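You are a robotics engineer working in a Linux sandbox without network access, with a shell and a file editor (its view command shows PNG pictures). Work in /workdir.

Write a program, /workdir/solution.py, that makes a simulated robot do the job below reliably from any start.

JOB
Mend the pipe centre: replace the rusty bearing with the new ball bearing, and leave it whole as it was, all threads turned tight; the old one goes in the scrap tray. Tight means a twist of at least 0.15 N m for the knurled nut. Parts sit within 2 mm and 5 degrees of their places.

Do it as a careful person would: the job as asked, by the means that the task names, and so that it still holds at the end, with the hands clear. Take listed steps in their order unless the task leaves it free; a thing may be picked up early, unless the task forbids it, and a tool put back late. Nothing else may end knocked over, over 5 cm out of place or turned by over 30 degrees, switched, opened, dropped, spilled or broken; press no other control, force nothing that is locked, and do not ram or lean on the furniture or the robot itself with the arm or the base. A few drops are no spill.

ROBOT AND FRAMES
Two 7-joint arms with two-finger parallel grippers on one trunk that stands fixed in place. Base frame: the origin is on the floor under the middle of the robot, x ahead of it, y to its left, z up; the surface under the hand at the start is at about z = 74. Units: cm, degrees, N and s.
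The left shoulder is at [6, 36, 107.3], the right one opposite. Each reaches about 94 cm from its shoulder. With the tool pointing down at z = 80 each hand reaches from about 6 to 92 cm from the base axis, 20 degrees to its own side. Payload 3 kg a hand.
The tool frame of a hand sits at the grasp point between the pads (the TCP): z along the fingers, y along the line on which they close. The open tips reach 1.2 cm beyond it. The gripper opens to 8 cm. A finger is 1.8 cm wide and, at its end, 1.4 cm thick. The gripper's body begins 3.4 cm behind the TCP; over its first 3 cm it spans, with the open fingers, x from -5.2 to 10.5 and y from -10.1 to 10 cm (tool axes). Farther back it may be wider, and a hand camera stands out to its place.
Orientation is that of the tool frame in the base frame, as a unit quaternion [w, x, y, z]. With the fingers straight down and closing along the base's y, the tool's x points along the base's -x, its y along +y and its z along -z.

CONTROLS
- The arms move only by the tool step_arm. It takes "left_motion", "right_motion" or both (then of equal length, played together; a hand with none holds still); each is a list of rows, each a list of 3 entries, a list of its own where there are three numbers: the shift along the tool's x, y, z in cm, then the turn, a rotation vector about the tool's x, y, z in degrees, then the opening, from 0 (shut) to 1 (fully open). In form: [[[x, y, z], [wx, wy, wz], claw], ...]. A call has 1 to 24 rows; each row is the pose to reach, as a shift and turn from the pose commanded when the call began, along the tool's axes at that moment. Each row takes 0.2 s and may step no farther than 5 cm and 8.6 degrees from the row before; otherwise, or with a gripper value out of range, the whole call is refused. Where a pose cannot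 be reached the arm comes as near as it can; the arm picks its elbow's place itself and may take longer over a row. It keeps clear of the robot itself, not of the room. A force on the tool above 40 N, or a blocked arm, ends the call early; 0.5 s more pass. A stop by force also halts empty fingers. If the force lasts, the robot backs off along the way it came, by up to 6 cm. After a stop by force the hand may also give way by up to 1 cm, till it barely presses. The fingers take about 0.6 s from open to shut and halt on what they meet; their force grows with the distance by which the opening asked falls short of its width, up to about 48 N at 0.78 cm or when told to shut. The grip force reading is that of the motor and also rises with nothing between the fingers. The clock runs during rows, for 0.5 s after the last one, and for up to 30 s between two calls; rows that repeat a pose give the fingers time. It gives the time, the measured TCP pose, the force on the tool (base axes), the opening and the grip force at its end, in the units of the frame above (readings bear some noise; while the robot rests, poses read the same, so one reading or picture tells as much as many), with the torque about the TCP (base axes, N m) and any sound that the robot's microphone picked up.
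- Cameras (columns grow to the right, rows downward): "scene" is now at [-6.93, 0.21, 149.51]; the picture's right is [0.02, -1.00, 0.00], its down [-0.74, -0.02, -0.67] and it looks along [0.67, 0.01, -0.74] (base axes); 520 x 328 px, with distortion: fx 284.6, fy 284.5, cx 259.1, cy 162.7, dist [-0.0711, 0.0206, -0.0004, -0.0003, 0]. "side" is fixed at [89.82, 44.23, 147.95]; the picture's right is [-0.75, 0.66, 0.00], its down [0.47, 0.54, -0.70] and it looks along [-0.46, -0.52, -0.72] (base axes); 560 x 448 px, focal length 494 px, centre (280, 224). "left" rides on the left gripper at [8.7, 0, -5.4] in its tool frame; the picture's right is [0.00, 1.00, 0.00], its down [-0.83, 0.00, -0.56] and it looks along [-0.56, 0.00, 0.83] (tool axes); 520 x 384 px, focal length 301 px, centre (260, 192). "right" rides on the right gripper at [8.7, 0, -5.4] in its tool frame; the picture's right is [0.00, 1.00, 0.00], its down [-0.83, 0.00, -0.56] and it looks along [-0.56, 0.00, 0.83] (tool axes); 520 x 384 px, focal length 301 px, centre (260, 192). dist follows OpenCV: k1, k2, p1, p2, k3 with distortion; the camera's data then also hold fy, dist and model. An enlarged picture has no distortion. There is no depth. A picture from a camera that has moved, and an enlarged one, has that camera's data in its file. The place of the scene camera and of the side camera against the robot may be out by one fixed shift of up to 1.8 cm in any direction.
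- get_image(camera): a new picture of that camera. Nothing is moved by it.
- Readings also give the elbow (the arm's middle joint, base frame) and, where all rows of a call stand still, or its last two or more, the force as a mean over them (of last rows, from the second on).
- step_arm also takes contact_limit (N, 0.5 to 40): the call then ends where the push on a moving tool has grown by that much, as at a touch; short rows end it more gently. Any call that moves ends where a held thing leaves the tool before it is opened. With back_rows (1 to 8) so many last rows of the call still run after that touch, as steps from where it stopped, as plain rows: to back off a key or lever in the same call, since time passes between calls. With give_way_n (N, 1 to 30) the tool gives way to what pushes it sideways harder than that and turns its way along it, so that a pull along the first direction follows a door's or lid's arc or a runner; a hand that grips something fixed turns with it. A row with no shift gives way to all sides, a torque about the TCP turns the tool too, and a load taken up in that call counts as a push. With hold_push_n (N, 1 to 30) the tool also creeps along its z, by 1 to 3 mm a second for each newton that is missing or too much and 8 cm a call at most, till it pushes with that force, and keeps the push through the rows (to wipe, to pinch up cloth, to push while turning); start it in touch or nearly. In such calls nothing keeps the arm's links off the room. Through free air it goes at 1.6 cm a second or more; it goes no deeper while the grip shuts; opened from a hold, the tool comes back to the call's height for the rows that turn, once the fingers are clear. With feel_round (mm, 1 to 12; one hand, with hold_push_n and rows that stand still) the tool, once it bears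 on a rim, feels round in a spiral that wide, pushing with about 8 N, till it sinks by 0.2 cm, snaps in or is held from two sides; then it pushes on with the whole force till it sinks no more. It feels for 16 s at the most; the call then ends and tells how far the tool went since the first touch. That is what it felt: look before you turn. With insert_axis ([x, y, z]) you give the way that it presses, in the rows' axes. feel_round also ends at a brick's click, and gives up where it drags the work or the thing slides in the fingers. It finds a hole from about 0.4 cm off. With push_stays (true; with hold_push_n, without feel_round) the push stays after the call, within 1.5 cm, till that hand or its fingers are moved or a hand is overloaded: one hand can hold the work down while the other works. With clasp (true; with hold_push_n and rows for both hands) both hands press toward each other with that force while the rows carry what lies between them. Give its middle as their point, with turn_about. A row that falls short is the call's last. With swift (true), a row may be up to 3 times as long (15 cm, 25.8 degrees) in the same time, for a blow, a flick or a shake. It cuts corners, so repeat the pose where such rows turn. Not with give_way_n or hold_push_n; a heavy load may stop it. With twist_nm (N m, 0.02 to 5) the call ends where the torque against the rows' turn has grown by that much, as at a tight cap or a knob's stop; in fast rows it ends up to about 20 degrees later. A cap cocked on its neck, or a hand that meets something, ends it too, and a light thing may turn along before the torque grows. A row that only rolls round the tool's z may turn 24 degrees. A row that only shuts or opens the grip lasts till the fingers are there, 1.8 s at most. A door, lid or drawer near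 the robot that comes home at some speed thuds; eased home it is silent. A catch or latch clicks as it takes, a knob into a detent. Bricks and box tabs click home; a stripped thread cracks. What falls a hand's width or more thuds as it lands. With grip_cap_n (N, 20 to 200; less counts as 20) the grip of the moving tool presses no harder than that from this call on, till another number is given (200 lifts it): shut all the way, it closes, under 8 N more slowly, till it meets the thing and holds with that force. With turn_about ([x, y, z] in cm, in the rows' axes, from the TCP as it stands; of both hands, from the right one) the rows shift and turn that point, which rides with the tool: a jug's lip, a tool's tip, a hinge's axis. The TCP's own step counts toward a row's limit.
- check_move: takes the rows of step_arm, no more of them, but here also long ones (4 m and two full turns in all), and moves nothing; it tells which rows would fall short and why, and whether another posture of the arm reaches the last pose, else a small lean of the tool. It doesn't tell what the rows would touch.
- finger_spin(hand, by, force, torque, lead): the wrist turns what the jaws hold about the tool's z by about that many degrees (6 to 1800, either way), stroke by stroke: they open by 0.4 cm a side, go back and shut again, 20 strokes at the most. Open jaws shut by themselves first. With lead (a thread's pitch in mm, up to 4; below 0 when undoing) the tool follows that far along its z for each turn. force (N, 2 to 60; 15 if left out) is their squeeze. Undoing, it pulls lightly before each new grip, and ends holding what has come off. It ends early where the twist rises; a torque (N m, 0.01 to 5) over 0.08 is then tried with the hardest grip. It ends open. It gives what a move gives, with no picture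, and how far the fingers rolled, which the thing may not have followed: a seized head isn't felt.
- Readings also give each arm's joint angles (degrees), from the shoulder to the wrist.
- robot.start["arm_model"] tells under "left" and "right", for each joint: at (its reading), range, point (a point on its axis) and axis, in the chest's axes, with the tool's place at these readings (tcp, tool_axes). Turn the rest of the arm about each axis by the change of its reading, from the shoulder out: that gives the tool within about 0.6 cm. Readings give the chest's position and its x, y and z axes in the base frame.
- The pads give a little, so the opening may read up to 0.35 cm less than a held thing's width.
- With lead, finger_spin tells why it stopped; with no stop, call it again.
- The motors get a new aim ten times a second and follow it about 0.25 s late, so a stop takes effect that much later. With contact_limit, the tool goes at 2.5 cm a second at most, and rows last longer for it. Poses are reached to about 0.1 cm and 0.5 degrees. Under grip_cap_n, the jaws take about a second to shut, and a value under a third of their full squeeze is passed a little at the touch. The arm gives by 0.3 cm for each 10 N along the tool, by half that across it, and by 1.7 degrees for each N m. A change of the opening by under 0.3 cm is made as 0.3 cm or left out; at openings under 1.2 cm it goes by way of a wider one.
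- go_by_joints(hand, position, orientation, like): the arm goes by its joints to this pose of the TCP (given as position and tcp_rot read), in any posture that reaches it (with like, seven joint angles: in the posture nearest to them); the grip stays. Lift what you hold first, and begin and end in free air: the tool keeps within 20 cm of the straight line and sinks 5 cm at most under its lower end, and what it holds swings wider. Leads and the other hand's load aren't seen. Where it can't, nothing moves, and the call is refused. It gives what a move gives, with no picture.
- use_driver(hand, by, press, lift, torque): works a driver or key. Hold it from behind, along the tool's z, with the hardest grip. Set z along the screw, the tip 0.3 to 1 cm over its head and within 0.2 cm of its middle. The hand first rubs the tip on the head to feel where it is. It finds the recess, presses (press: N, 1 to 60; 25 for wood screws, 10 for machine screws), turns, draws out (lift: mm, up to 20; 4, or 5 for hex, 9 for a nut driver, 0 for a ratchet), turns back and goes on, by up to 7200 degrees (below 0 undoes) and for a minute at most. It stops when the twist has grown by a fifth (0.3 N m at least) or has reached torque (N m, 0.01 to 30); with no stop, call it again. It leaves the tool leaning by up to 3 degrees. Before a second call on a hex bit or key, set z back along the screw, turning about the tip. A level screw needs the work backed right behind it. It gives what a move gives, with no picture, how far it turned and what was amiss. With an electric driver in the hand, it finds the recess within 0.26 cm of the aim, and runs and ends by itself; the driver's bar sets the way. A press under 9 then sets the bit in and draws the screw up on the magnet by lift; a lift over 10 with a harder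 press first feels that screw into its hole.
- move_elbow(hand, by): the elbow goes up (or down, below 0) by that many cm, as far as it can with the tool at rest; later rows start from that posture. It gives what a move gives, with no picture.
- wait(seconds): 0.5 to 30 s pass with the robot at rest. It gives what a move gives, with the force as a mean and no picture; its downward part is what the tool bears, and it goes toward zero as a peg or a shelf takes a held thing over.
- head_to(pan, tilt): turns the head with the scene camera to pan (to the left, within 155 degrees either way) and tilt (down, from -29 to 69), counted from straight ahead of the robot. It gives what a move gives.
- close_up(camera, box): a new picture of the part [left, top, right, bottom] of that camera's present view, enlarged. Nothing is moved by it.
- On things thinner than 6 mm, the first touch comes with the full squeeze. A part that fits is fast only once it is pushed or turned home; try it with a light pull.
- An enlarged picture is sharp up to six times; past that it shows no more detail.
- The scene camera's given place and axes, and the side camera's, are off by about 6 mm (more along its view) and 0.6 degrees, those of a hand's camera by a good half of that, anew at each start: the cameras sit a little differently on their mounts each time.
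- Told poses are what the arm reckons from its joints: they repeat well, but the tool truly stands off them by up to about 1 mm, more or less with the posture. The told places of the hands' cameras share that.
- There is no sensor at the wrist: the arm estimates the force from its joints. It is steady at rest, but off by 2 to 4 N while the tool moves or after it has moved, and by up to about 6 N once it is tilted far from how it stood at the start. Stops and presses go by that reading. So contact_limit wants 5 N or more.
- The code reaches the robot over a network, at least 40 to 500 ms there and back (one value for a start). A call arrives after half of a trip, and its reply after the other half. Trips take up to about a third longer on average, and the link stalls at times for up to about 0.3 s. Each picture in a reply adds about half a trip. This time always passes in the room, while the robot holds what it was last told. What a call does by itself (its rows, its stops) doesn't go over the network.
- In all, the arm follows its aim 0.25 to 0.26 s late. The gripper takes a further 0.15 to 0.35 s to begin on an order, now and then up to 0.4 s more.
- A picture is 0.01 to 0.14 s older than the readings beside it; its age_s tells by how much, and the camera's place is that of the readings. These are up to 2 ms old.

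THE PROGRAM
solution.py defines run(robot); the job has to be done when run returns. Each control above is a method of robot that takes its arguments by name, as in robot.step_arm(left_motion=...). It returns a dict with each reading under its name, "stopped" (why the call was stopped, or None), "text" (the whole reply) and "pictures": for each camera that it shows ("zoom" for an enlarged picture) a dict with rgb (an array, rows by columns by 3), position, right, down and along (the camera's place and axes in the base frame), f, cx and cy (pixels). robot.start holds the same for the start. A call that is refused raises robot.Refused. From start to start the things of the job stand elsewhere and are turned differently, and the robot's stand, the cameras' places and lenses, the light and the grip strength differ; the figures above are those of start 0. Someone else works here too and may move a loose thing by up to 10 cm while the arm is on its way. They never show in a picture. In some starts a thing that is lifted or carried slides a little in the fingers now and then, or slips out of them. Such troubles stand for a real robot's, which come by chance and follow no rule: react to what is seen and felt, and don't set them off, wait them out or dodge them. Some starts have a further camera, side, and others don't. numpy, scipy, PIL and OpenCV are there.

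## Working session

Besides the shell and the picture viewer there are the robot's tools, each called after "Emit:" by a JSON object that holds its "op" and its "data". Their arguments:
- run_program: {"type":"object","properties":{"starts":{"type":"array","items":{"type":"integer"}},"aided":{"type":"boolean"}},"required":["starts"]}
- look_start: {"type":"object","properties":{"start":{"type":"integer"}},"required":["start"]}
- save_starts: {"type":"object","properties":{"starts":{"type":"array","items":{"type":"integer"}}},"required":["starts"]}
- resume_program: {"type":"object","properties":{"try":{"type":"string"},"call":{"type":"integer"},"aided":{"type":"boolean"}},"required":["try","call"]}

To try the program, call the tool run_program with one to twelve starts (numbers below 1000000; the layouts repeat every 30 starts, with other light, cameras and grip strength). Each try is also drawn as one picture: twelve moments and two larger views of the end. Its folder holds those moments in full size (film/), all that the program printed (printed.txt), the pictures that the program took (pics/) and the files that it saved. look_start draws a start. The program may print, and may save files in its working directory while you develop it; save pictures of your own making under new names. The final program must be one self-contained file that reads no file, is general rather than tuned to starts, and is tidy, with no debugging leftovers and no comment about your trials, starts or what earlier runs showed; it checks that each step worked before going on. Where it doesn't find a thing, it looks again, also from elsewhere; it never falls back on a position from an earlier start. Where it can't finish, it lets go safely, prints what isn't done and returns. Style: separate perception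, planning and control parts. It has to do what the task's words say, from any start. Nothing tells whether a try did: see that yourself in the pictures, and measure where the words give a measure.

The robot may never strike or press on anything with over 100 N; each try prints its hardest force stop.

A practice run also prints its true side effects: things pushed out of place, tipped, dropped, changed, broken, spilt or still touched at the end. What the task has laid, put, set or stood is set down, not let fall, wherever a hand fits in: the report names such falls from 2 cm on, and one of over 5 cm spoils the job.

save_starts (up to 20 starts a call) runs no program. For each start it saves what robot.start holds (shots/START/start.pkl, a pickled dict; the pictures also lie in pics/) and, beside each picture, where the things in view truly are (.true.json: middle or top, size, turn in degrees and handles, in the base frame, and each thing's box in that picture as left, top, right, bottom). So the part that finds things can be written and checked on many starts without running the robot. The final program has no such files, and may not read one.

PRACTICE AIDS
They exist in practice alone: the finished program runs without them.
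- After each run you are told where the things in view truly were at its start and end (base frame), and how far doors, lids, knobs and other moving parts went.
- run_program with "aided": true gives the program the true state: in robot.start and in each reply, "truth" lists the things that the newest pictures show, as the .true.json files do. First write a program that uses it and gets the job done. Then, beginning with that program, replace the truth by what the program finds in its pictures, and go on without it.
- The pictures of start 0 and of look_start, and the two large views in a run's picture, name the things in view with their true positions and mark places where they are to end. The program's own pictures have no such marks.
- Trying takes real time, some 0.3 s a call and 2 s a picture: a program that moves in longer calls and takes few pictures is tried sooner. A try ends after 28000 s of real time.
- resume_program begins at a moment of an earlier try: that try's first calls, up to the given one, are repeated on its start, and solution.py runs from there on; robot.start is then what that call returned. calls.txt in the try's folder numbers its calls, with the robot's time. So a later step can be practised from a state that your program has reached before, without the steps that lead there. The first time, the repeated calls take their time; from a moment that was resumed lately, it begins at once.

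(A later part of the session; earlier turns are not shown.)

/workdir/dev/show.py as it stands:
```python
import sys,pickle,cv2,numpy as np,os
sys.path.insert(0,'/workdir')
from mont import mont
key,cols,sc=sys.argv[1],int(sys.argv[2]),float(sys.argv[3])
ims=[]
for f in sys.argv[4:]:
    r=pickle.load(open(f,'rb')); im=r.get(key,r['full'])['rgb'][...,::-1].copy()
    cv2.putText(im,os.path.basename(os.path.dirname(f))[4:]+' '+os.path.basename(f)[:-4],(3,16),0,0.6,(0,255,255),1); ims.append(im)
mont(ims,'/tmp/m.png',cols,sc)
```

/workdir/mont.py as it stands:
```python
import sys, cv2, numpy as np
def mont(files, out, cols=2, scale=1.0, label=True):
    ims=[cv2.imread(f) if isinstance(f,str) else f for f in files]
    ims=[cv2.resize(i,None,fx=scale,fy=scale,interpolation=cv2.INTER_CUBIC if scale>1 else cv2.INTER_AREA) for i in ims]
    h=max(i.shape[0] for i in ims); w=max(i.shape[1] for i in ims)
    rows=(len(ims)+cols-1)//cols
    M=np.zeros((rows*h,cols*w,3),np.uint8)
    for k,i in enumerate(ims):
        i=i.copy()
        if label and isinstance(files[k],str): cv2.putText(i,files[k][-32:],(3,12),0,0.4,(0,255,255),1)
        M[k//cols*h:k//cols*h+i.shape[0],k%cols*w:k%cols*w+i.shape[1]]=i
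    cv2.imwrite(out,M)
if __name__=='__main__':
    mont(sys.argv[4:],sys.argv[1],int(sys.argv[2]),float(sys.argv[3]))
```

```bash
cd /workdir/runs; for d in 011_start* 012_start*; do echo "== $d"; grep -E "INHAND|SHORT|LOST|SEEN|FIND|Error|Trace" $d/printed.txt | cut -c1-170; done | head -220
```

```text
== 011_start1
   INHAND off_nut knurled nut (array([0.02, 0.03, 0.58]), 0) w 2.46
   INHAND held_knur knurled nut (array([0.02, 0.05, 1.03]), 1) w 2.46
   INHAND low_knur knurled nut (array([ 0.04, -0.05,  1.15]), 1) w 2.46
   FIND cone head {'name': 'cone head', 'centre': [62.0, 0.0, 82.8], 'size': [5.0, 5.0, 5.3], 'yaw': -90.0, 'tilt': 0, 'foot_top_z': [80.2, 85.5]}
   INHAND grip_cone cone head (array([-0.  ,  0.02,  0.71]), 0) w 5.0
   INHAND held_cone cone head (array([0.05, 0.05, 0.63]), 0) w 5.0
   INHAND low_cone cone head (array([-0.3 , -0.31,  2.55]), 0) w 5.29
   FIND rusty bearing {'name': 'rusty bearing', 'centre': [62.0, 0.0, 83.1], 'size': [3.5, 3.5, 1.0], 'yaw': -90.0, 'tilt': 0, 'foot_top_z': [82.6, 83.6]}
   INHAND grip_rust rusty bearing (array([0.04, 0.01, 0.8 ]), 1) w 3.4
   LOST rusty bearing [60.78 14.78 89.6 ]
   FIND rusty bearing {'name': 'rusty bearing', 'centre': [60.9, 12.6, 74.5], 'size': [3.5, 3.5, 1.0], 'yaw': -89.0, 'tilt': 0, 'foot_top_z': [74.0, 75.0]}
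   INHAND grip_rust rusty bearing (array([-0.02,  0.  ,  2.5 ]), 0) w 0.0
   LOST rusty bearing [60.88 12.64 89.52]
   FIND rusty bearing {'name': 'rusty bearing', 'centre': [60.9, 12.6, 74.5], 'size': [3.5, 3.5, 1.0], 'yaw': -89.0, 'tilt': 0, 'foot_top_z': [74.0, 75.0]}
   INHAND grip_rust rusty bearing (array([0.02, 0.04, 1.85]), 0) w 0.0
   LOST rusty bearing [60.86 12.56 89.5 ]
Traceback (most recent call last):
RuntimeError: lost thrice
== 011_start13
   INHAND off_nut knurled nut (array([-0.01, -0.02,  0.7 ]), 1) w 2.45
   INHAND held_knur knurled nut (array([-0.02, -0.  ,  0.78]), 1) w 2.45
   INHAND low_knur knurled nut (array([ 0.11, -0.05,  0.72]), 1) w 2.45
   FIND cone head {'name': 'cone head', 'centre': [72.0, -5.0, 82.8], 'size': [5.0, 5.0, 5.3], 'yaw': -90.0, 'tilt': 0, 'foot_top_z': [80.2, 85.5]}
   INHAND grip_cone cone head (array([-0.06, -0.01,  0.75]), 0) w 4.98
   INHAND held_cone cone head (array([-0.03, -0.01,  0.69]), 0) w 4.98
   INHAND low_cone cone head (array([-0.06,  0.01,  0.66]), 0) w 4.98
   FIND rusty bearing {'name': 'rusty bearing', 'centre': [72.0, -5.0, 83.1], 'size': [3.5, 3.5, 1.0], 'yaw': -90.0, 'tilt': 0, 'foot_top_z': [82.6, 83.6]}
   INHAND grip_rust rusty bearing (array([-0.02,  0.01,  0.74]), 0) w 3.4
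   INHAND held_rust rusty bearing (array([-0.07,  0.1 ,  0.74]), 1) w 3.4
   INHAND low_rust rusty bearing (array([-0.01,  0.05,  0.83]), 0) w 3.4
   FIND ball bearing {'name': 'ball bearing', 'centre': [74.4, -29.0, 76.5], 'size': [3.5, 3.5, 1.0], 'yaw': -98.0, 'tilt': 0, 'foot_top_z': [76.0, 77.0]}
   INHAND grip_ball ball bearing (array([ 0.  , -0.01,  0.73]), 0) w 3.37
   INHAND held_ball ball bearing (array([0.09, 0.09, 0.82]), 0) w 3.36
   SHORT -0.05999999999998806
   FIND cone head {'name': 'cone head', 'centre': [58.1, 10.0, 76.7], 'size': [5.0, 5.0, 5.3], 'yaw': -90.0, 'tilt': 0, 'foot_top_z': [74.0, 79.3]}
   INHAND grip_cone cone head (array([-0.04, -0.02,  0.74]), 0) w 4.98
   INHAND held_cone cone head (array([-0.11, -0.03,  0.83]), 0) w 4.98
   SHORT -0.030000000000001137
   FIND knurled nut {'name': 'knurled nut', 'centre': [59.0, -2.0, 74.7], 'size': [2.6, 2.6, 1.4], 'yaw': 75.0, 'tilt': 0, 'foot_top_z': [74.0, 75.4]}
   INHAND grip_knur knurled nut (array([-0.08,  0.02,  0.54]), 0) w 2.47
   INHAND held_knur knurled nut (array([-0.05, -0.03,  0.55]), 0) w 2.47
   SHORT -0.010000000000005116
   INHAND run_nut knurled nut (array([-0.02, -0.01,  0.51]), 0) w 3.89
== 011_start2
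   INHAND off_nut knurled nut (array([0.08, 0.  , 0.65]), 1) w 2.46
   INHAND held_knur knurled nut (array([0.07, 0.05, 0.59]), 1) w 2.46
   INHAND low_knur knurled nut (array([ 0.05, -0.06,  0.68]), 1) w 2.46
   FIND cone head {'name': 'cone head', 'centre': [57.0, 5.0, 82.8], 'size': [5.0, 5.0, 5.3], 'yaw': -90.0, 'tilt': 0, 'foot_top_z': [80.2, 85.5]}
   INHAND grip_cone cone head (array([ 0.1 , -0.  ,  0.75]), 0) w 4.98
   INHAND held_cone cone head (array([0.18, 0.09, 0.72]), 0) w 4.98
   INHAND low_cone cone head (array([0.16, 0.  , 0.69]), 1) w 4.98
   FIND rusty bearing {'name': 'rusty bearing', 'centre': [57.0, 5.0, 83.1], 'size': [3.5, 3.5, 1.0], 'yaw': -90.0, 'tilt': 0, 'foot_top_z': [82.6, 83.6]}
   INHAND grip_rust rusty bearing (array([-0.  , -0.04,  0.69]), 0) w 3.39
   INHAND held_rust rusty bearing (array([-0.04,  0.07,  0.67]), 0) w 3.39
   INHAND low_rust rusty bearing (array([-0.  ,  0.03,  0.72]), 0) w 3.39
   FIND ball bearing {'name': 'ball bearing', 'centre': [43.5, -4.4, 76.5], 'size': [3.5, 3.5, 1.0], 'yaw': -90.0, 'tilt': 0, 'foot_top_z': [76.0, 77.0]}
   INHAND grip_ball ball bearing (array([ 0.01, -0.02,  0.74]), 0) w 3.39
   INHAND held_ball ball bearing (array([ 0.09, -0.04,  0.73]), 0) w 3.39
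   SHORT 0.7999999999999972
   FIND cone head {'name': 'cone head', 'centre': [42.8, 20.0, 76.7], 'size': [5.0, 5.0, 5.3], 'yaw': -90.0, 'tilt': 0, 'foot_top_z': [74.0, 79.3]}
   INHAND grip_cone cone head (array([-0.01,  0.02,  0.77]), 0) w 4.98
   INHAND held_cone cone head (array([-0.04, -0.05,  0.81]), 0) w 4.98
   SHORT -0.030000000000015348
   FIND knurled nut {'name': 'knurled nut', 'centre': [44.0, 8.1, 74.7], 'size': [2.6, 2.6, 1.4], 'yaw': 75.0, 'tilt': 0, 'foot_top_z': [74.0, 75.4]}
   INHAND grip_knur knurled nut (array([-0.01, -0.04,  0.56]), 0) w 2.46
   INHAND held_knur knurled nut (array([-0.02, -0.06,  0.5 ]), 0) w 2.46
   SHORT 0.03999999999999204
   INHAND run_nut knurled nut (array([-0.04,  0.02,  0.76]), 0) w 3.87
== 012_start10
   INHAND off_nut knurled nut (array([-0.07, -0.01,  0.73]), 1) w 2.52
   INHAND held_knur knurled nut (array([-0.08,  0.05,  0.68]), 1) w 2.52
   INHAND low_knur knurled nut (array([-0.04, -0.01,  0.72]), 0) w 2.52
   FIND cone head {'name': 'cone head', 'centre': [57.0, 0.0, 82.8], 'size': [5.0, 5.0, 5.3], 'yaw': -90.0, 'tilt': 0, 'foot_top_z': [80.2, 85.5]}
   SEEN [57.0, 0.0, 82.8]
   SEEN [57.0, 0.0, 82.8]
   INHAND grip_cone cone head (array([-0.  , -0.02,  0.75]), 0) w 4.98
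   INHAND held_cone cone head (array([ 0.04, -0.01,  0.68]), 0) w 4.98
   INHAND low_cone cone head (array([0.01, 0.03, 0.73]), 0) w 4.98
   FIND rusty bearing {'name': 'rusty bearing', 'centre': [57.0, -0.1, 83.1], 'size': [3.5, 3.5, 1.0], 'yaw': -90.0, 'tilt': 0, 'foot_top_z': [82.6, 83.6]}
   SEEN [57.0, -0.1, 83.1]
   SEEN [57.0, -0.1, 83.1]
   INHAND grip_rust rusty bearing (array([-0.01,  0.05,  0.7 ]), 0) w 3.4
   INHAND held_rust rusty bearing (array([-0.02,  0.01,  0.72]), 1) w 3.4
   INHAND low_rust rusty bearing (array([0.01, 0.05, 0.7 ]), 0) w 3.4
   FIND ball bearing {'name': 'ball bearing', 'centre': [45.2, -22.4, 76.5], 'size': [3.5, 3.5, 1.0], 'yaw': -122.0, 'tilt': 0, 'foot_top_z': [76.0, 77.0]}
   SEEN [45.2, -22.4, 76.5]
   SEEN [45.2, -22.4, 76.5]
   INHAND grip_ball ball bearing (array([0.05, 0.05, 0.78]), 0) w 3.4
   INHAND held_ball ball bearing (array([ 0.06, -0.  ,  0.75]), 0) w 3.4
   SHORT 0.05000000000001137
   FIND cone head {'name': 'cone head', 'centre': [42.0, 15.0, 76.7], 'size': [5.0, 5.0, 5.3], 'yaw': -90.0, 'tilt': 0, 'foot_top_z': [74.0, 79.3]}
   SEEN [42.0, 15.0, 76.7]
   SEEN [42.0, 15.0, 76.7]
   INHAND grip_cone cone head (array([-0.06, -0.04,  0.74]), 0) w 4.98
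   INHAND held_cone cone head (array([-0.04, -0.12,  0.86]), 0) w 4.98
   SHORT 1.6199999999999903
   FIND knurled nut {'name': 'knurled nut', 'centre': [44.1, 3.0, 74.7], 'size': [2.6, 2.6, 1.4], 'yaw': 87.0, 'tilt': 0, 'foot_top_z': [74.0, 75.4]}
   SEEN [44.1, 3.0, 74.7]
   SEEN [44.1, 3.0, 74.7]
   INHAND grip_knur knurled nut (array([ 0.05, -0.02,  0.58]), 0) w 2.52
   INHAND held_knur knurled nut (array([ 0.11, -0.11,  0.61]), 1) w 2.52
   SHORT -0.01999999999999602
   INHAND run_nut knurled nut (array([0. , 0. , 0.7]), 0) w 3.95
== 012_start11
   INHAND off_nut knurled nut (array([-0.01,  0.04,  0.81]), 1) w 2.43
   INHAND held_knur knurled nut (array([-0.01,  0.02,  0.83]), 1) w 2.43
   INHAND low_knur knurled nut (array([-0.03, -0.  ,  0.8 ]), 0) w 2.43
   FIND cone head {'name': 'cone head', 'centre': [62.0, -5.0, 82.8], 'size': [5.0, 5.0, 5.3], 'yaw': -90.0, 'tilt': 0, 'foot_top_z': [80.2, 85.5]}
   SEEN [62.0, -5.0, 82.8]
   SEEN [62.0, -5.0, 82.8]
   INHAND grip_cone cone head (array([-0.02,  0.01,  0.7 ]), 0) w 4.98
   INHAND held_cone cone head (array([0.09, 0.01, 0.69]), 0) w 4.98
   INHAND low_cone cone head (array([-0.04, -0.03,  0.58]), 0) w 4.98
   FIND rusty bearing {'name': 'rusty bearing', 'centre': [62.0, -5.0, 83.1], 'size': [3.5, 3.5, 1.0], 'yaw': -90.0, 'tilt': 0, 'foot_top_z': [82.6, 83.6]}
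   SEEN [62.0, -5.0, 83.1]
   SEEN [62.0, -5.0, 83.1]
   INHAND grip_rust rusty bearing (array([-0.01,  0.  ,  0.81]), 0) w 3.4
   INHAND held_rust rusty bearing (array([-0.01,  0.02,  0.87]), 0) w 3.4
   INHAND low_rust rusty bearing (array([-0.02, -0.01,  0.86]), 1) w 3.36
   FIND ball bearing {'name': 'ball bearing', 'centre': [59.5, -28.0, 76.5], 'size': [3.5, 3.5, 1.0], 'yaw': -126.0, 'tilt': 0, 'foot_top_z': [76.0, 77.0]}
   SEEN [59.5, -28.0, 76.5]
   SEEN [59.5, -28.0, 76.5]
   INHAND grip_ball ball bearing (array([ 0.07, -0.06,  0.82]), 0) w 3.36
   INHAND held_ball ball bearing (array([-0.02, -0.02,  0.84]), 0) w 3.36
   SHORT -0.03999999999999204
   FIND cone head {'name': 'cone head', 'centre': [47.0, 10.0, 76.7], 'size': [5.0, 5.0, 5.3], 'yaw': -90.0, 'tilt': 0, 'foot_top_z': [74.0, 79.3]}
   SEEN [47.0, 10.0, 76.7]
   SEEN [47.0, 10.0, 76.7]
   INHAND grip_cone cone head (array([-0.03,  0.03,  0.68]), 0) w 4.98
   INHAND held_cone cone head (array([ 0.07, -0.06,  1.09]), 0) w 4.96
   SHORT -0.020000000000010232
   FIND knurled nut {'name': 'knurled nut', 'centre': [49.1, -2.0, 74.7], 'size': [2.6, 2.6, 1.4], 'yaw': 75.0, 'tilt': 0, 'foot_top_z': [74.0, 75.4]}
   SEEN [49.1, -2.0, 74.7]
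   SEEN [49.1, -2.0, 74.7]
   INHAND grip_knur knurled nut (array([-0.02,  0.04,  0.55]), 0) w 2.45
   INHAND held_knur knurled nut (array([-0.03, -0.08,  0.54]), 0) w 2.45
   SHORT -0.010000000000005116
   INHAND run_nut knurled nut (array([-0.05,  0.03,  0.68]), 0) w 3.88
== 012_start12
   INHAND off_nut knurled nut (array([-0.03, -0.01,  0.8 ]), 1) w 2.52
   INHAND held_knur knurled nut (array([-0.03,  0.01,  0.85]), 1) w 2.52
   INHAND low_knur knurled nut (array([-0.03,  0.06,  0.77]), 0) w 2.52
   FIND cone head {'name': 'cone head', 'centre': [62.0, -10.0, 82.8], 'size': [5.0, 5.0, 5.3], 'yaw': -90.0, 'tilt': 0, 'foot_top_z': [80.2, 85.5]}
   SEEN [62.0, -10.0, 82.8]
   SEEN [62.0, -10.0, 82.8]
   INHAND grip_cone cone head (array([-0.02,  0.  ,  0.71]), 0) w 5.0
   INHAND held_cone cone head (array([ 0.05, -0.  ,  0.65]), 1) w 5.0
   INHAND low_cone cone head (array([-0.08,  0.06,  0.63]), 0) w 5.0
   FIND rusty bearing {'name': 'rusty bearing', 'centre': [62.0, -10.0, 83.1], 'size': [3.5, 3.5, 1.0], 'yaw': -90.0, 'tilt': 0, 'foot_top_z': [82.6, 83.6]}
   SEEN [62.0, -10.0, 83.1]
   SEEN [62.0, -10.0, 83.1]
   INHAND grip_rust rusty bearing (array([ 0.01, -0.05,  0.74]), 0) w 3.4
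   INHAND held_rust rusty bearing (array([0.03, 0.02, 0.67]), 0) w 3.4
   INHAND low_rust rusty bearing (array([ 0.02, -0.05,  0.68]), 0) w 3.4
   FIND ball bearing {'name': 'ball bearing', 'centre': [71.1, -20.8, 76.5], 'size': [3.5, 3.5, 1.0], 'yaw': -114.0, 'tilt': 0, 'foot_top_z': [76.0, 77.0]}
   SEEN [71.1, -20.8, 76.5]
   SEEN [71.1, -20.8, 76.5]
   INHAND grip_ball ball bearing (array([0.05, 0.07, 0.83]), 0) w 3.37
   INHAND held_ball ball bearing (array([0.  , 0.  , 0.83]), 0) w 3.37
   SHORT 1.4210854715202004e-14
   FIND cone head {'name': 'cone head', 'centre': [47.0, 5.0, 76.7], 'size': [5.0, 5.0, 5.3], 'yaw': -90.0, 'tilt': 0, 'foot_top_z': [74.0, 79.3]}
   SEEN [47.0, 5.0, 76.7]
   SEEN [47.0, 5.0, 76.7]
   INHAND grip_cone cone head (array([0.03, 0.01, 0.74]), 0) w 4.96
   INHAND held_cone cone head (array([0.01, 0.04, 0.79]), 0) w 4.96
   SHORT 0.0
   FIND knurled nut {'name': 'knurled nut', 'centre': [49.1, -7.0, 74.7], 'size': [2.6, 2.6, 1.4], 'yaw': 92.0, 'tilt': 0, 'foot_top_z': [74.0, 75.4]}
   SEEN [49.1, -7.0, 74.7]
   SEEN [49.1, -7.0, 74.7]
   INHAND grip_knur knurled nut (array([0.02, 0.04, 0.6 ]), 0) w 2.52
   INHAND held_knur knurled nut (array([0.07, 0.01, 0.57]), 0) w 2.52
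   SHORT -1.4210854715202004e-14
   INHAND run_nut knurled nut (array([-0.01,  0.04,  0.68]), 0) w 3.88
== 012_start14
   INHAND off_nut knurled nut (array([-0.02,  0.02,  0.81]), 1) w 2.46
   INHAND held_knur knurled nut (array([0.08, 0.07, 0.97]), 1) w 2.46
   INHAND low_knur knurled nut (array([-0.01, -0.03,  1.02]), 1) w 2.46
   FIND cone head {'name': 'cone head', 'centre': [57.0, -10.0, 82.8], 'size': [5.0, 5.0, 5.3], 'yaw': -90.0, 'tilt': 0, 'foot_top_z': [80.2, 85.5]}
   SEEN [57.0, -10.0, 82.8]
   SEEN [57.0, -10.0, 82.8]
   INHAND grip_cone cone head (array([0.01, 0.02, 0.62]), 0) w 4.99
   INHAND held_cone cone head (array([0.04, 0.06, 0.59]), 1) w 4.99
   INHAND low_cone cone head (array([0.01, 0.03, 0.61]), 1) w 4.99
   FIND rusty bearing {'name': 'rusty bearing', 'centre': [57.0, -10.0, 83.1], 'size': [3.5, 3.5, 1.0], 'yaw': -90.0, 'tilt': 0, 'foot_top_z': [82.6, 83.6]}
   SEEN [57.0, -10.0, 83.1]
   SEEN [57.0, -10.0, 83.1]
   INHAND grip_rust rusty bearing (array([ 0.04, -0.01,  0.79]), 0) w 3.4
   INHAND held_rust rusty bearing (array([-0.02,  0.02,  0.81]), 0) w 3.4
   INHAND low_rust rusty bearing (array([0.01, 0.05, 0.79]), 0) w 3.4
   FIND ball bearing {'name': 'ball bearing', 'centre': [44.2, -20.4, 76.5], 'size': [3.5, 3.5, 1.0], 'yaw': -88.0, 'tilt': 0, 'foot_top_z': [76.0, 77.0]}
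   SEEN [44.2, -20.4, 76.5]
   SEEN [44.2, -20.4, 76.5]
   INHAND grip_ball ball bearing (array([-0.01,  0.01,  0.84]), 0) w 3.4
   INHAND held_ball ball bearing (array([-0.06, -0.01,  0.83]), 0) w 3.4
   SHORT 0.010000000000005116
   FIND cone head {'name': 'cone head', 'centre': [42.0, 5.0, 76.7], 'size': [5.0, 5.0, 5.3], 'yaw': -90.0, 'tilt': 0, 'foot_top_z': [74.0, 79.3]}
   SEEN [42.0, 5.0, 76.7]
   SEEN [42.0, 5.0, 76.7]
   INHAND grip_cone cone head (array([ 0.04, -0.02,  0.69]), 0) w 4.99
   INHAND held_cone cone head (array([0.04, 0.01, 0.81]), 0) w 4.99
   SHORT -0.05000000000001137
   FIND knurled nut {'name': 'knurled nut', 'centre': [44.1, -7.0, 74.7], 'size': [2.6, 2.6, 1.4], 'yaw': -105.0, 'tilt': 0, 'foot_top_z': [74.0, 75.4]}
   SEEN [44.1, -7.0, 74.7]
   SEEN [44.1, -7.0, 74.7]
   INHAND grip_knur knurled nut (array([0.  , 0.03, 0.53]), 0) w 2.46
   INHAND held_knur knurled nut (array([0.02, 0.04, 0.86]), 0) w 2.46
   SHORT -0.060000000000002274
   INHAND run_nut knurled nut (array([-0.01, -0.  ,  0.83]), 0) w 3.89
== 012_start3
   INHAND off_nut knurled nut (array([ 0.01, -0.02,  0.64]), 1) w 2.52
   INHAND held_knur knurled nut (array([0.12, 0.09, 0.69]), 1) w 2.52
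   INHAND low_knur knurled nut (array([0.09, 0.05, 0.64]), 1) w 2.52
   FIND cone head {'name': 'cone head', 'centre': [57.0, 5.0, 82.8], 'size': [5.0, 5.0, 5.3], 'yaw': -90.0, 'tilt': 0, 'foot_top_z': [80.2, 85.5]}
   SEEN [57.0, 5.0, 82.8]
   SEEN [57.0, 5.0, 82.8]
   INHAND grip_cone cone head (array([0.01, 0.05, 0.67]), 0) w 4.99
   INHAND held_cone cone head (array([0.07, 0.05, 0.66]), 1) w 4.99
   INHAND low_cone cone head (array([0.01, 0.03, 0.6 ]), 0) w 4.99
```

```bash
cd /workdir/runs; for d in 012_start{3,31,4,5,6,7,8,9}; do echo "== $d"; grep -E "LOST|SHORT|Error" $d/printed.txt | cut -c1-120; grep INHAND $d/printed.txt | awk '{print}' | python3 -c "
import sys,re
for l in sys.stdin:
    m=re.findall(r'array\(\[(.*?)\]\), (\d+)',l)
    if not m: print(l.strip()); continue
    v=[float(x) for x in m[0][0].split(',')]
    if abs(v[0])>0.15 or abs(v[1])>0.15 or v[2]>0.95 or int(m[0][1])>2: print(l.strip())
"; grep -A1 LOST $d/printed.txt | grep FIND | cut -c1-160; done; ls 012_start4
```

```text
== 012_start3
   SHORT 0.8299999999999983
   SHORT 0.009999999999976694
   SHORT 0.030000000000001137
== 012_start31
   LOST ball bearing [ 55.17 -10.21  81.61]
   SHORT 0.7800000000000153
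   SHORT 0.0
   SHORT -0.05000000000001137
   FIND ball bearing {'name': 'ball bearing', 'centre': [55.2, -10.3, 76.5], 'size': [3.5, 3.5, 1.0], 'yaw': -75.0, 'tilt': 0, 'foot_top_z': [76.0, 77.0]}
== 012_start4
   SHORT 0.8200000000000074
   SHORT 0.01999999999998181
   LOST knurled nut [44.06 -2.1  79.5 ]
   SHORT -0.04000000000000625
   FIND knurled nut {'name': 'knurled nut', 'centre': [44.1, -2.5, 74.7], 'size': [2.6, 2.6, 1.4], 'yaw': 76.0, 'tilt': 0, 'foot_top_z': [74.0, 75.4]}
== 012_start5
   SHORT -0.01999999999999602
   SHORT 0.0
   SHORT -0.04000000000000625
== 012_start6
   LOST knurled nut [51.27  7.55 89.71]
   SHORT -0.009999999999990905
   SHORT 0.009999999999990905
   SHORT -0.05000000000001137
INHAND off_nut knurled nut (array([0.02, 0.14, 0.99]), 0) w 2.51
INHAND low_knur knurled nut (array([ 0.05, -0.04,  1.01]), 0) w 2.46
   FIND knurled nut {'name': 'knurled nut', 'centre': [50.6, 16.2, 74.7], 'size': [2.6, 2.6, 1.4], 'yaw': -162.0, 'tilt': 0, 'foot_top_z': [74.0, 75.4]}
== 012_start7
   SHORT 0.060000000000016485
   SHORT -0.010000000000019327
   SHORT 0.0
INHAND low_rust rusty bearing (array([0.17, 0.01, 0.85]), 0) w 3.38
== 012_start8
   SHORT 0.8000000000000114
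   SHORT -0.05000000000001137
   SHORT -0.010000000000005116
INHAND low_knur knurled nut (array([0.01, 0.09, 0.96]), 1) w 2.52
== 012_start9
   SHORT 0.020000000000010232
   SHORT -0.030000000000015348
   LOST knurled nut [41.47  2.86 89.63]
    if t is None or t['tilt']>10: raise RuntimeError('cannot')
RuntimeError: cannot
INHAND held_cone cone head (array([0.24, 0.04, 0.63]), 0) w 5.0
INHAND grip_knur knurled nut (array([0.33, 0.06, 0.01]), 90) w 1.41
   FIND knurled nut {'name': 'knurled nut', 'centre': [41.5, -42.0, 104.9], 'size': [2.6, 2.6, 1.4], 'yaw': -1.0, 'tilt': 90, 'foot_top_z': [103.3, 106.5]}
01_scene.pkl
02_left_high.pkl
03_left_mid.pkl
04_left_cal.pkl
05_left_cal.pkl
06_left_cal.pkl
07_left_cal.pkl
08_right_high.pkl
09_right_mid.pkl
10_right_cal.pkl
11_right_cal.pkl
12_right_cal.pkl
13_right_cal.pkl
14_off_nut.pkl
15_held_knur.pkl
16_low_knur.pkl
17_put_knur.pkl
18_scene.pkl
19_far_cone.pkl
20_near_cone.pkl
21_grip_cone.pkl
22_held_cone.pkl
23_low_cone.pkl
24_put_cone.pkl
25_scene.pkl
26_far_rust.pkl
27_near_rust.pkl
28_grip_rust.pkl
29_scene.pkl
30_held_rust.pkl
31_low_rust.pkl
32_put_rust.pkl
33_scene.pkl
34_far_ball.pkl
35_near_ball.pkl
36_grip_ball.pkl
37_held_ball.pkl
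38_on_ball.pkl
39_scene.pkl
40_far_cone.pkl
41_near_cone.pkl
42_grip_cone.pkl
43_held_cone.pkl
44_on_cone.pkl
45_scene.pkl
46_far_knur.pkl
47_near_knur.pkl
48_grip_knur.pkl
49_lost.pkl
50_scene.pkl
51_far_knur.pkl
52_near_knur.pkl
53_grip_knur.pkl
54_held_knur.pkl
55_run_nut.pkl
56_done.pkl
57_scene.pkl
calls.txt
film
film.png
pics
printed.txt
solution.py
```

```bash
cd /workdir; python3 dev/show.py full 4 0.9 /workdir/runs/012_start{3,4,5,6,7,8,9,10,11,12,14,31}/01_scene.pkl
```

```text
(no output)
```

View /tmp/m.png

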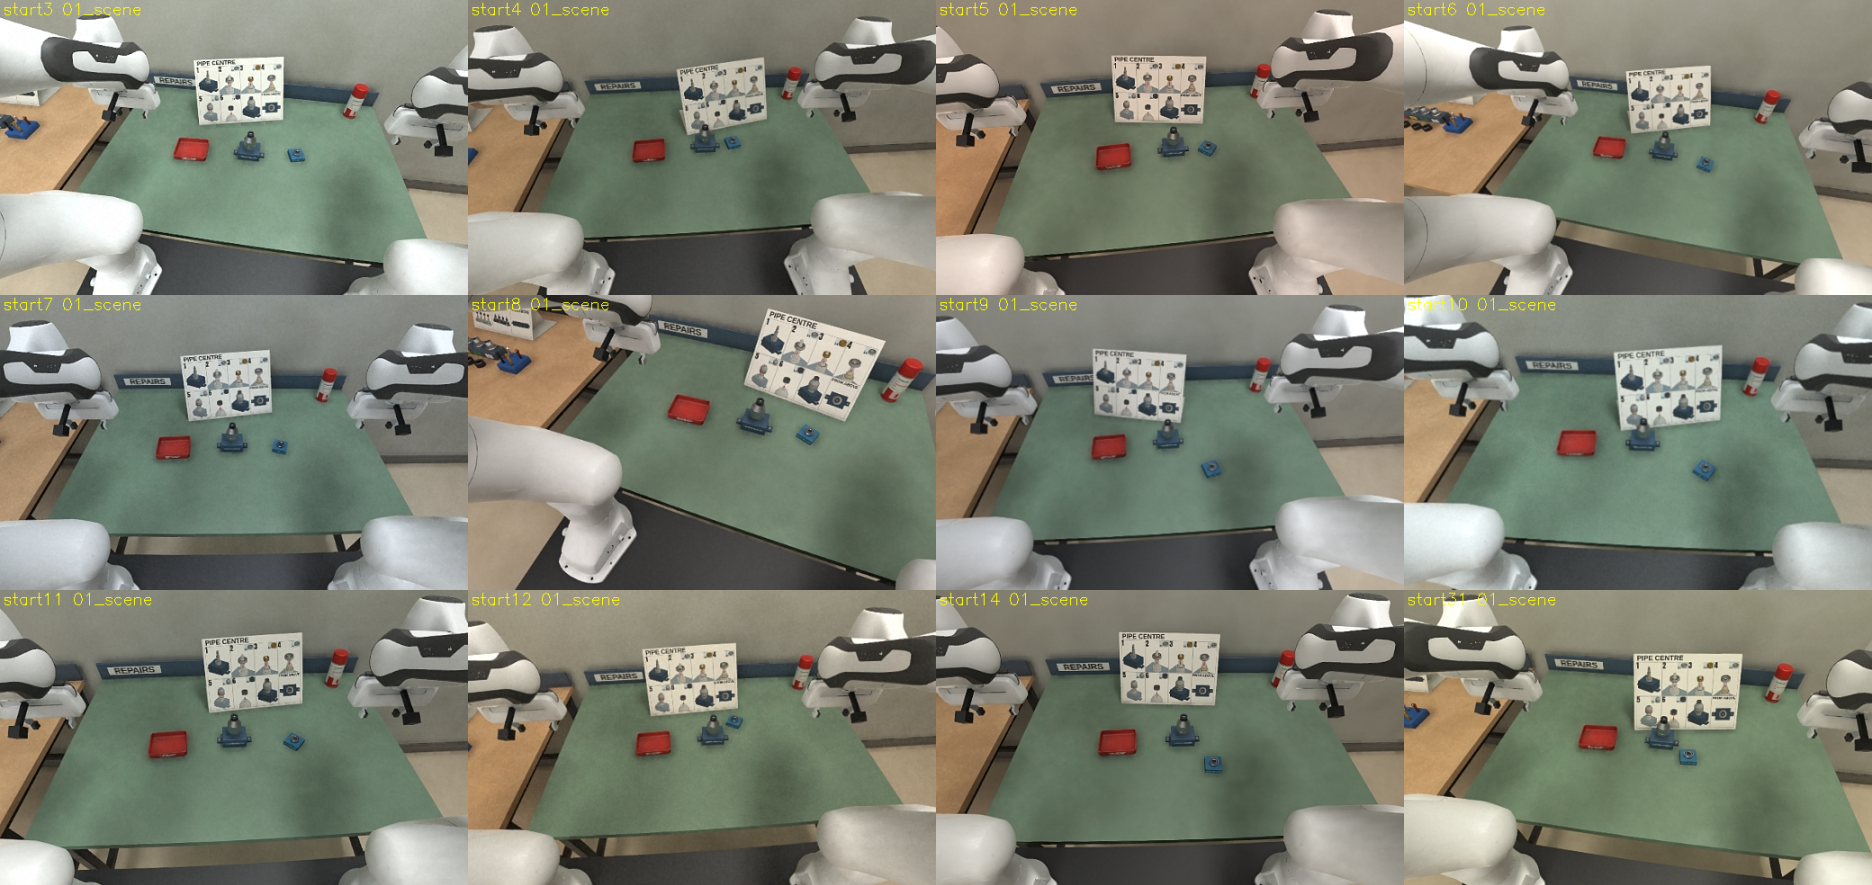

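```bash
cd /workdir; python3 dev/show.py zoom 3 1.0 /workdir/runs/012_start{3,4,6,8,9,10,12,14,31}/33_scene.pkl; python3 -c "
import pickle
r=pickle.load(open('runs/012_start4/33_scene.pkl','rb'))
print({k:(v.shape if k=='rgb' else v) for k,v in r['zoom'].items()})
print({k:(v.shape if k=='rgb' else v) for k,v in r['full'].items()})
print(r['truth'])
r=pickle.load(open('runs/012_start4/11_right_cal.pkl','rb'))
print({k:(v.shape if k=='rgb' else v) for k,v in r['zoom'].items()})
"
```

```text
{'position': array([ -6.98,  -0.5 , 149.45]), 'right': array([-0.0528, -0.9986,  0.    ]), 'down': array([-0.7462,  0.0395, -0.6645]), 'along': array([ 0.6636, -0.0351, -0.7473]), 'f': 650.0, 'cx': 251.8, 'cy': 134.1, 'age_s': 0.095, 'rgb': (327, 520, 3)}
{'position': array([ -6.98,  -0.5 , 149.45]), 'right': array([-0.0528, -0.9986,  0.    ]), 'down': array([-0.7463,  0.0395, -0.6645]), 'along': array([ 0.6636, -0.0351, -0.7473]), 'f': 244.1, 'cx': 259.1, 'cy': 162.7, 'fy': 244.1, 'dist': array([-0.0711,  0.0206, -0.0004, -0.0003,  0.    ]), 'model': 'radial', 'age_s': 0.109, 'rgb': (328, 520, 3)}
[{'name': 'ball bearing', 'centre': [57.0, -5.0, 80.9], 'size': [3.5, 3.5, 1.0], 'yaw': -90.0, 'tilt': 0, 'foot_top_z': [80.4, 81.4]}, {'name': 'ball bearing', 'centre': [57.8, -17.8, 76.5], 'size': [3.5, 3.5, 1.0], 'yaw': -73.0, 'tilt': 0, 'foot_top_z': [76.0, 77.0]}, {'name': 'cone head', 'centre': [42.0, 10.0, 76.7], 'size': [5.0, 5.0, 5.3], 'yaw': -90.0, 'tilt': 0, 'foot_top_z': [74.0, 79.3]}, {'name': 'knurled nut', 'centre': [44.1, -2.1, 74.7], 'size': [2.6, 2.6, 1.4], 'yaw': 75.0, 'tilt': 0, 'foot_top_z': [74.0, 75.4]}, {'name': 'rusty bearing', 'centre': [55.0, 20.0, 74.9], 'size': [3.5, 3.5, 1.0], 'yaw': -83.0, 'tilt': 0, 'foot_top_z': [74.4, 75.4]}, {'name': 'scrap', 'top': [55.0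, 20.0, 74.4], 'size': [13.4, 10.4], 'yaw': -87.0}, {'name': 'scrap tray', 'centre': [55.0, 20.0, 75.4], 'size': [14.0, 11.0, 2.8], 'yaw': -87.0, 'tilt': 0, 'foot_top_z': [74.0, 76.8]}, {'name': 'bearing carton', 'centre': [57.8, -17.8, 75.0], 'size': [6.0, 6.0, 2.0], 'yaw': -79.0, 'tilt': 0, 'foot_top_z': [74.0, 76.0]}]
{'position': array([ 61.33, -12.46,  94.91]), 'right': array([-0.8644, -0.5029,  0.0024]), 'down': array([-0.4154,  0.7166,  0.5603]), 'along': array([-0.2835,  0.4833, -0.8283]), 'f': 879.7, 'cx': 262.9, 'cy': 24.0, 'age_s': 0.103, 'rgb': (384, 520, 3)}Traceback (most recent call last):
  File "/workdir/dev/show.py", line 7, in <module>
    r=pickle.load(open(f,'rb')); im=r.get(key,r['full'])['rgb'][...,::-1].copy()
                  ~~~~^^^^^^^^
FileNotFoundError: [Errno 2] No such file or directory: '/workdir/runs/012_start6/33_scene.pkl'
```

View /tmp/m.png

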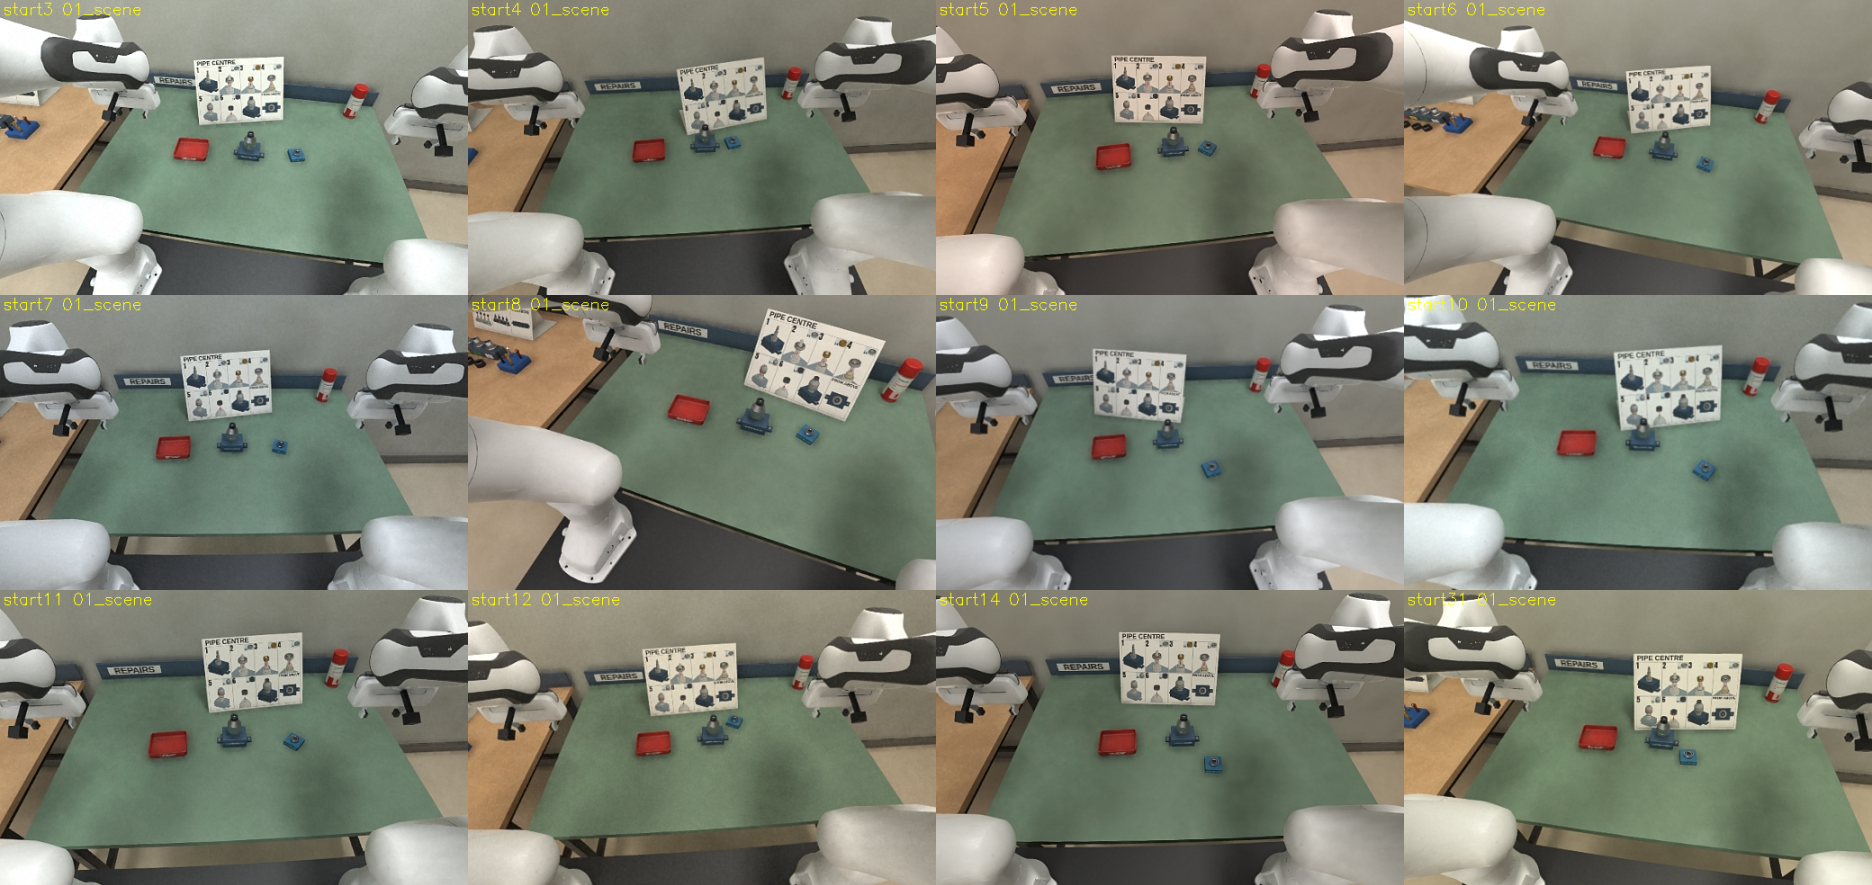

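```bash
cd /workdir; python3 dev/show.py zoom 3 1.2 /workdir/runs/012_start{3,4,8,9,10,12,14,31}/33_scene.pkl /workdir/runs/012_start6/01_scene.pkl; cp /tmp/m.png /tmp/m1.png;  python3 dev/show.py zoom 4 0.9 /workdir/runs/012_start{4,7,10}/{08,09,10,11}_*.pkl
```

```text
(no output)
```

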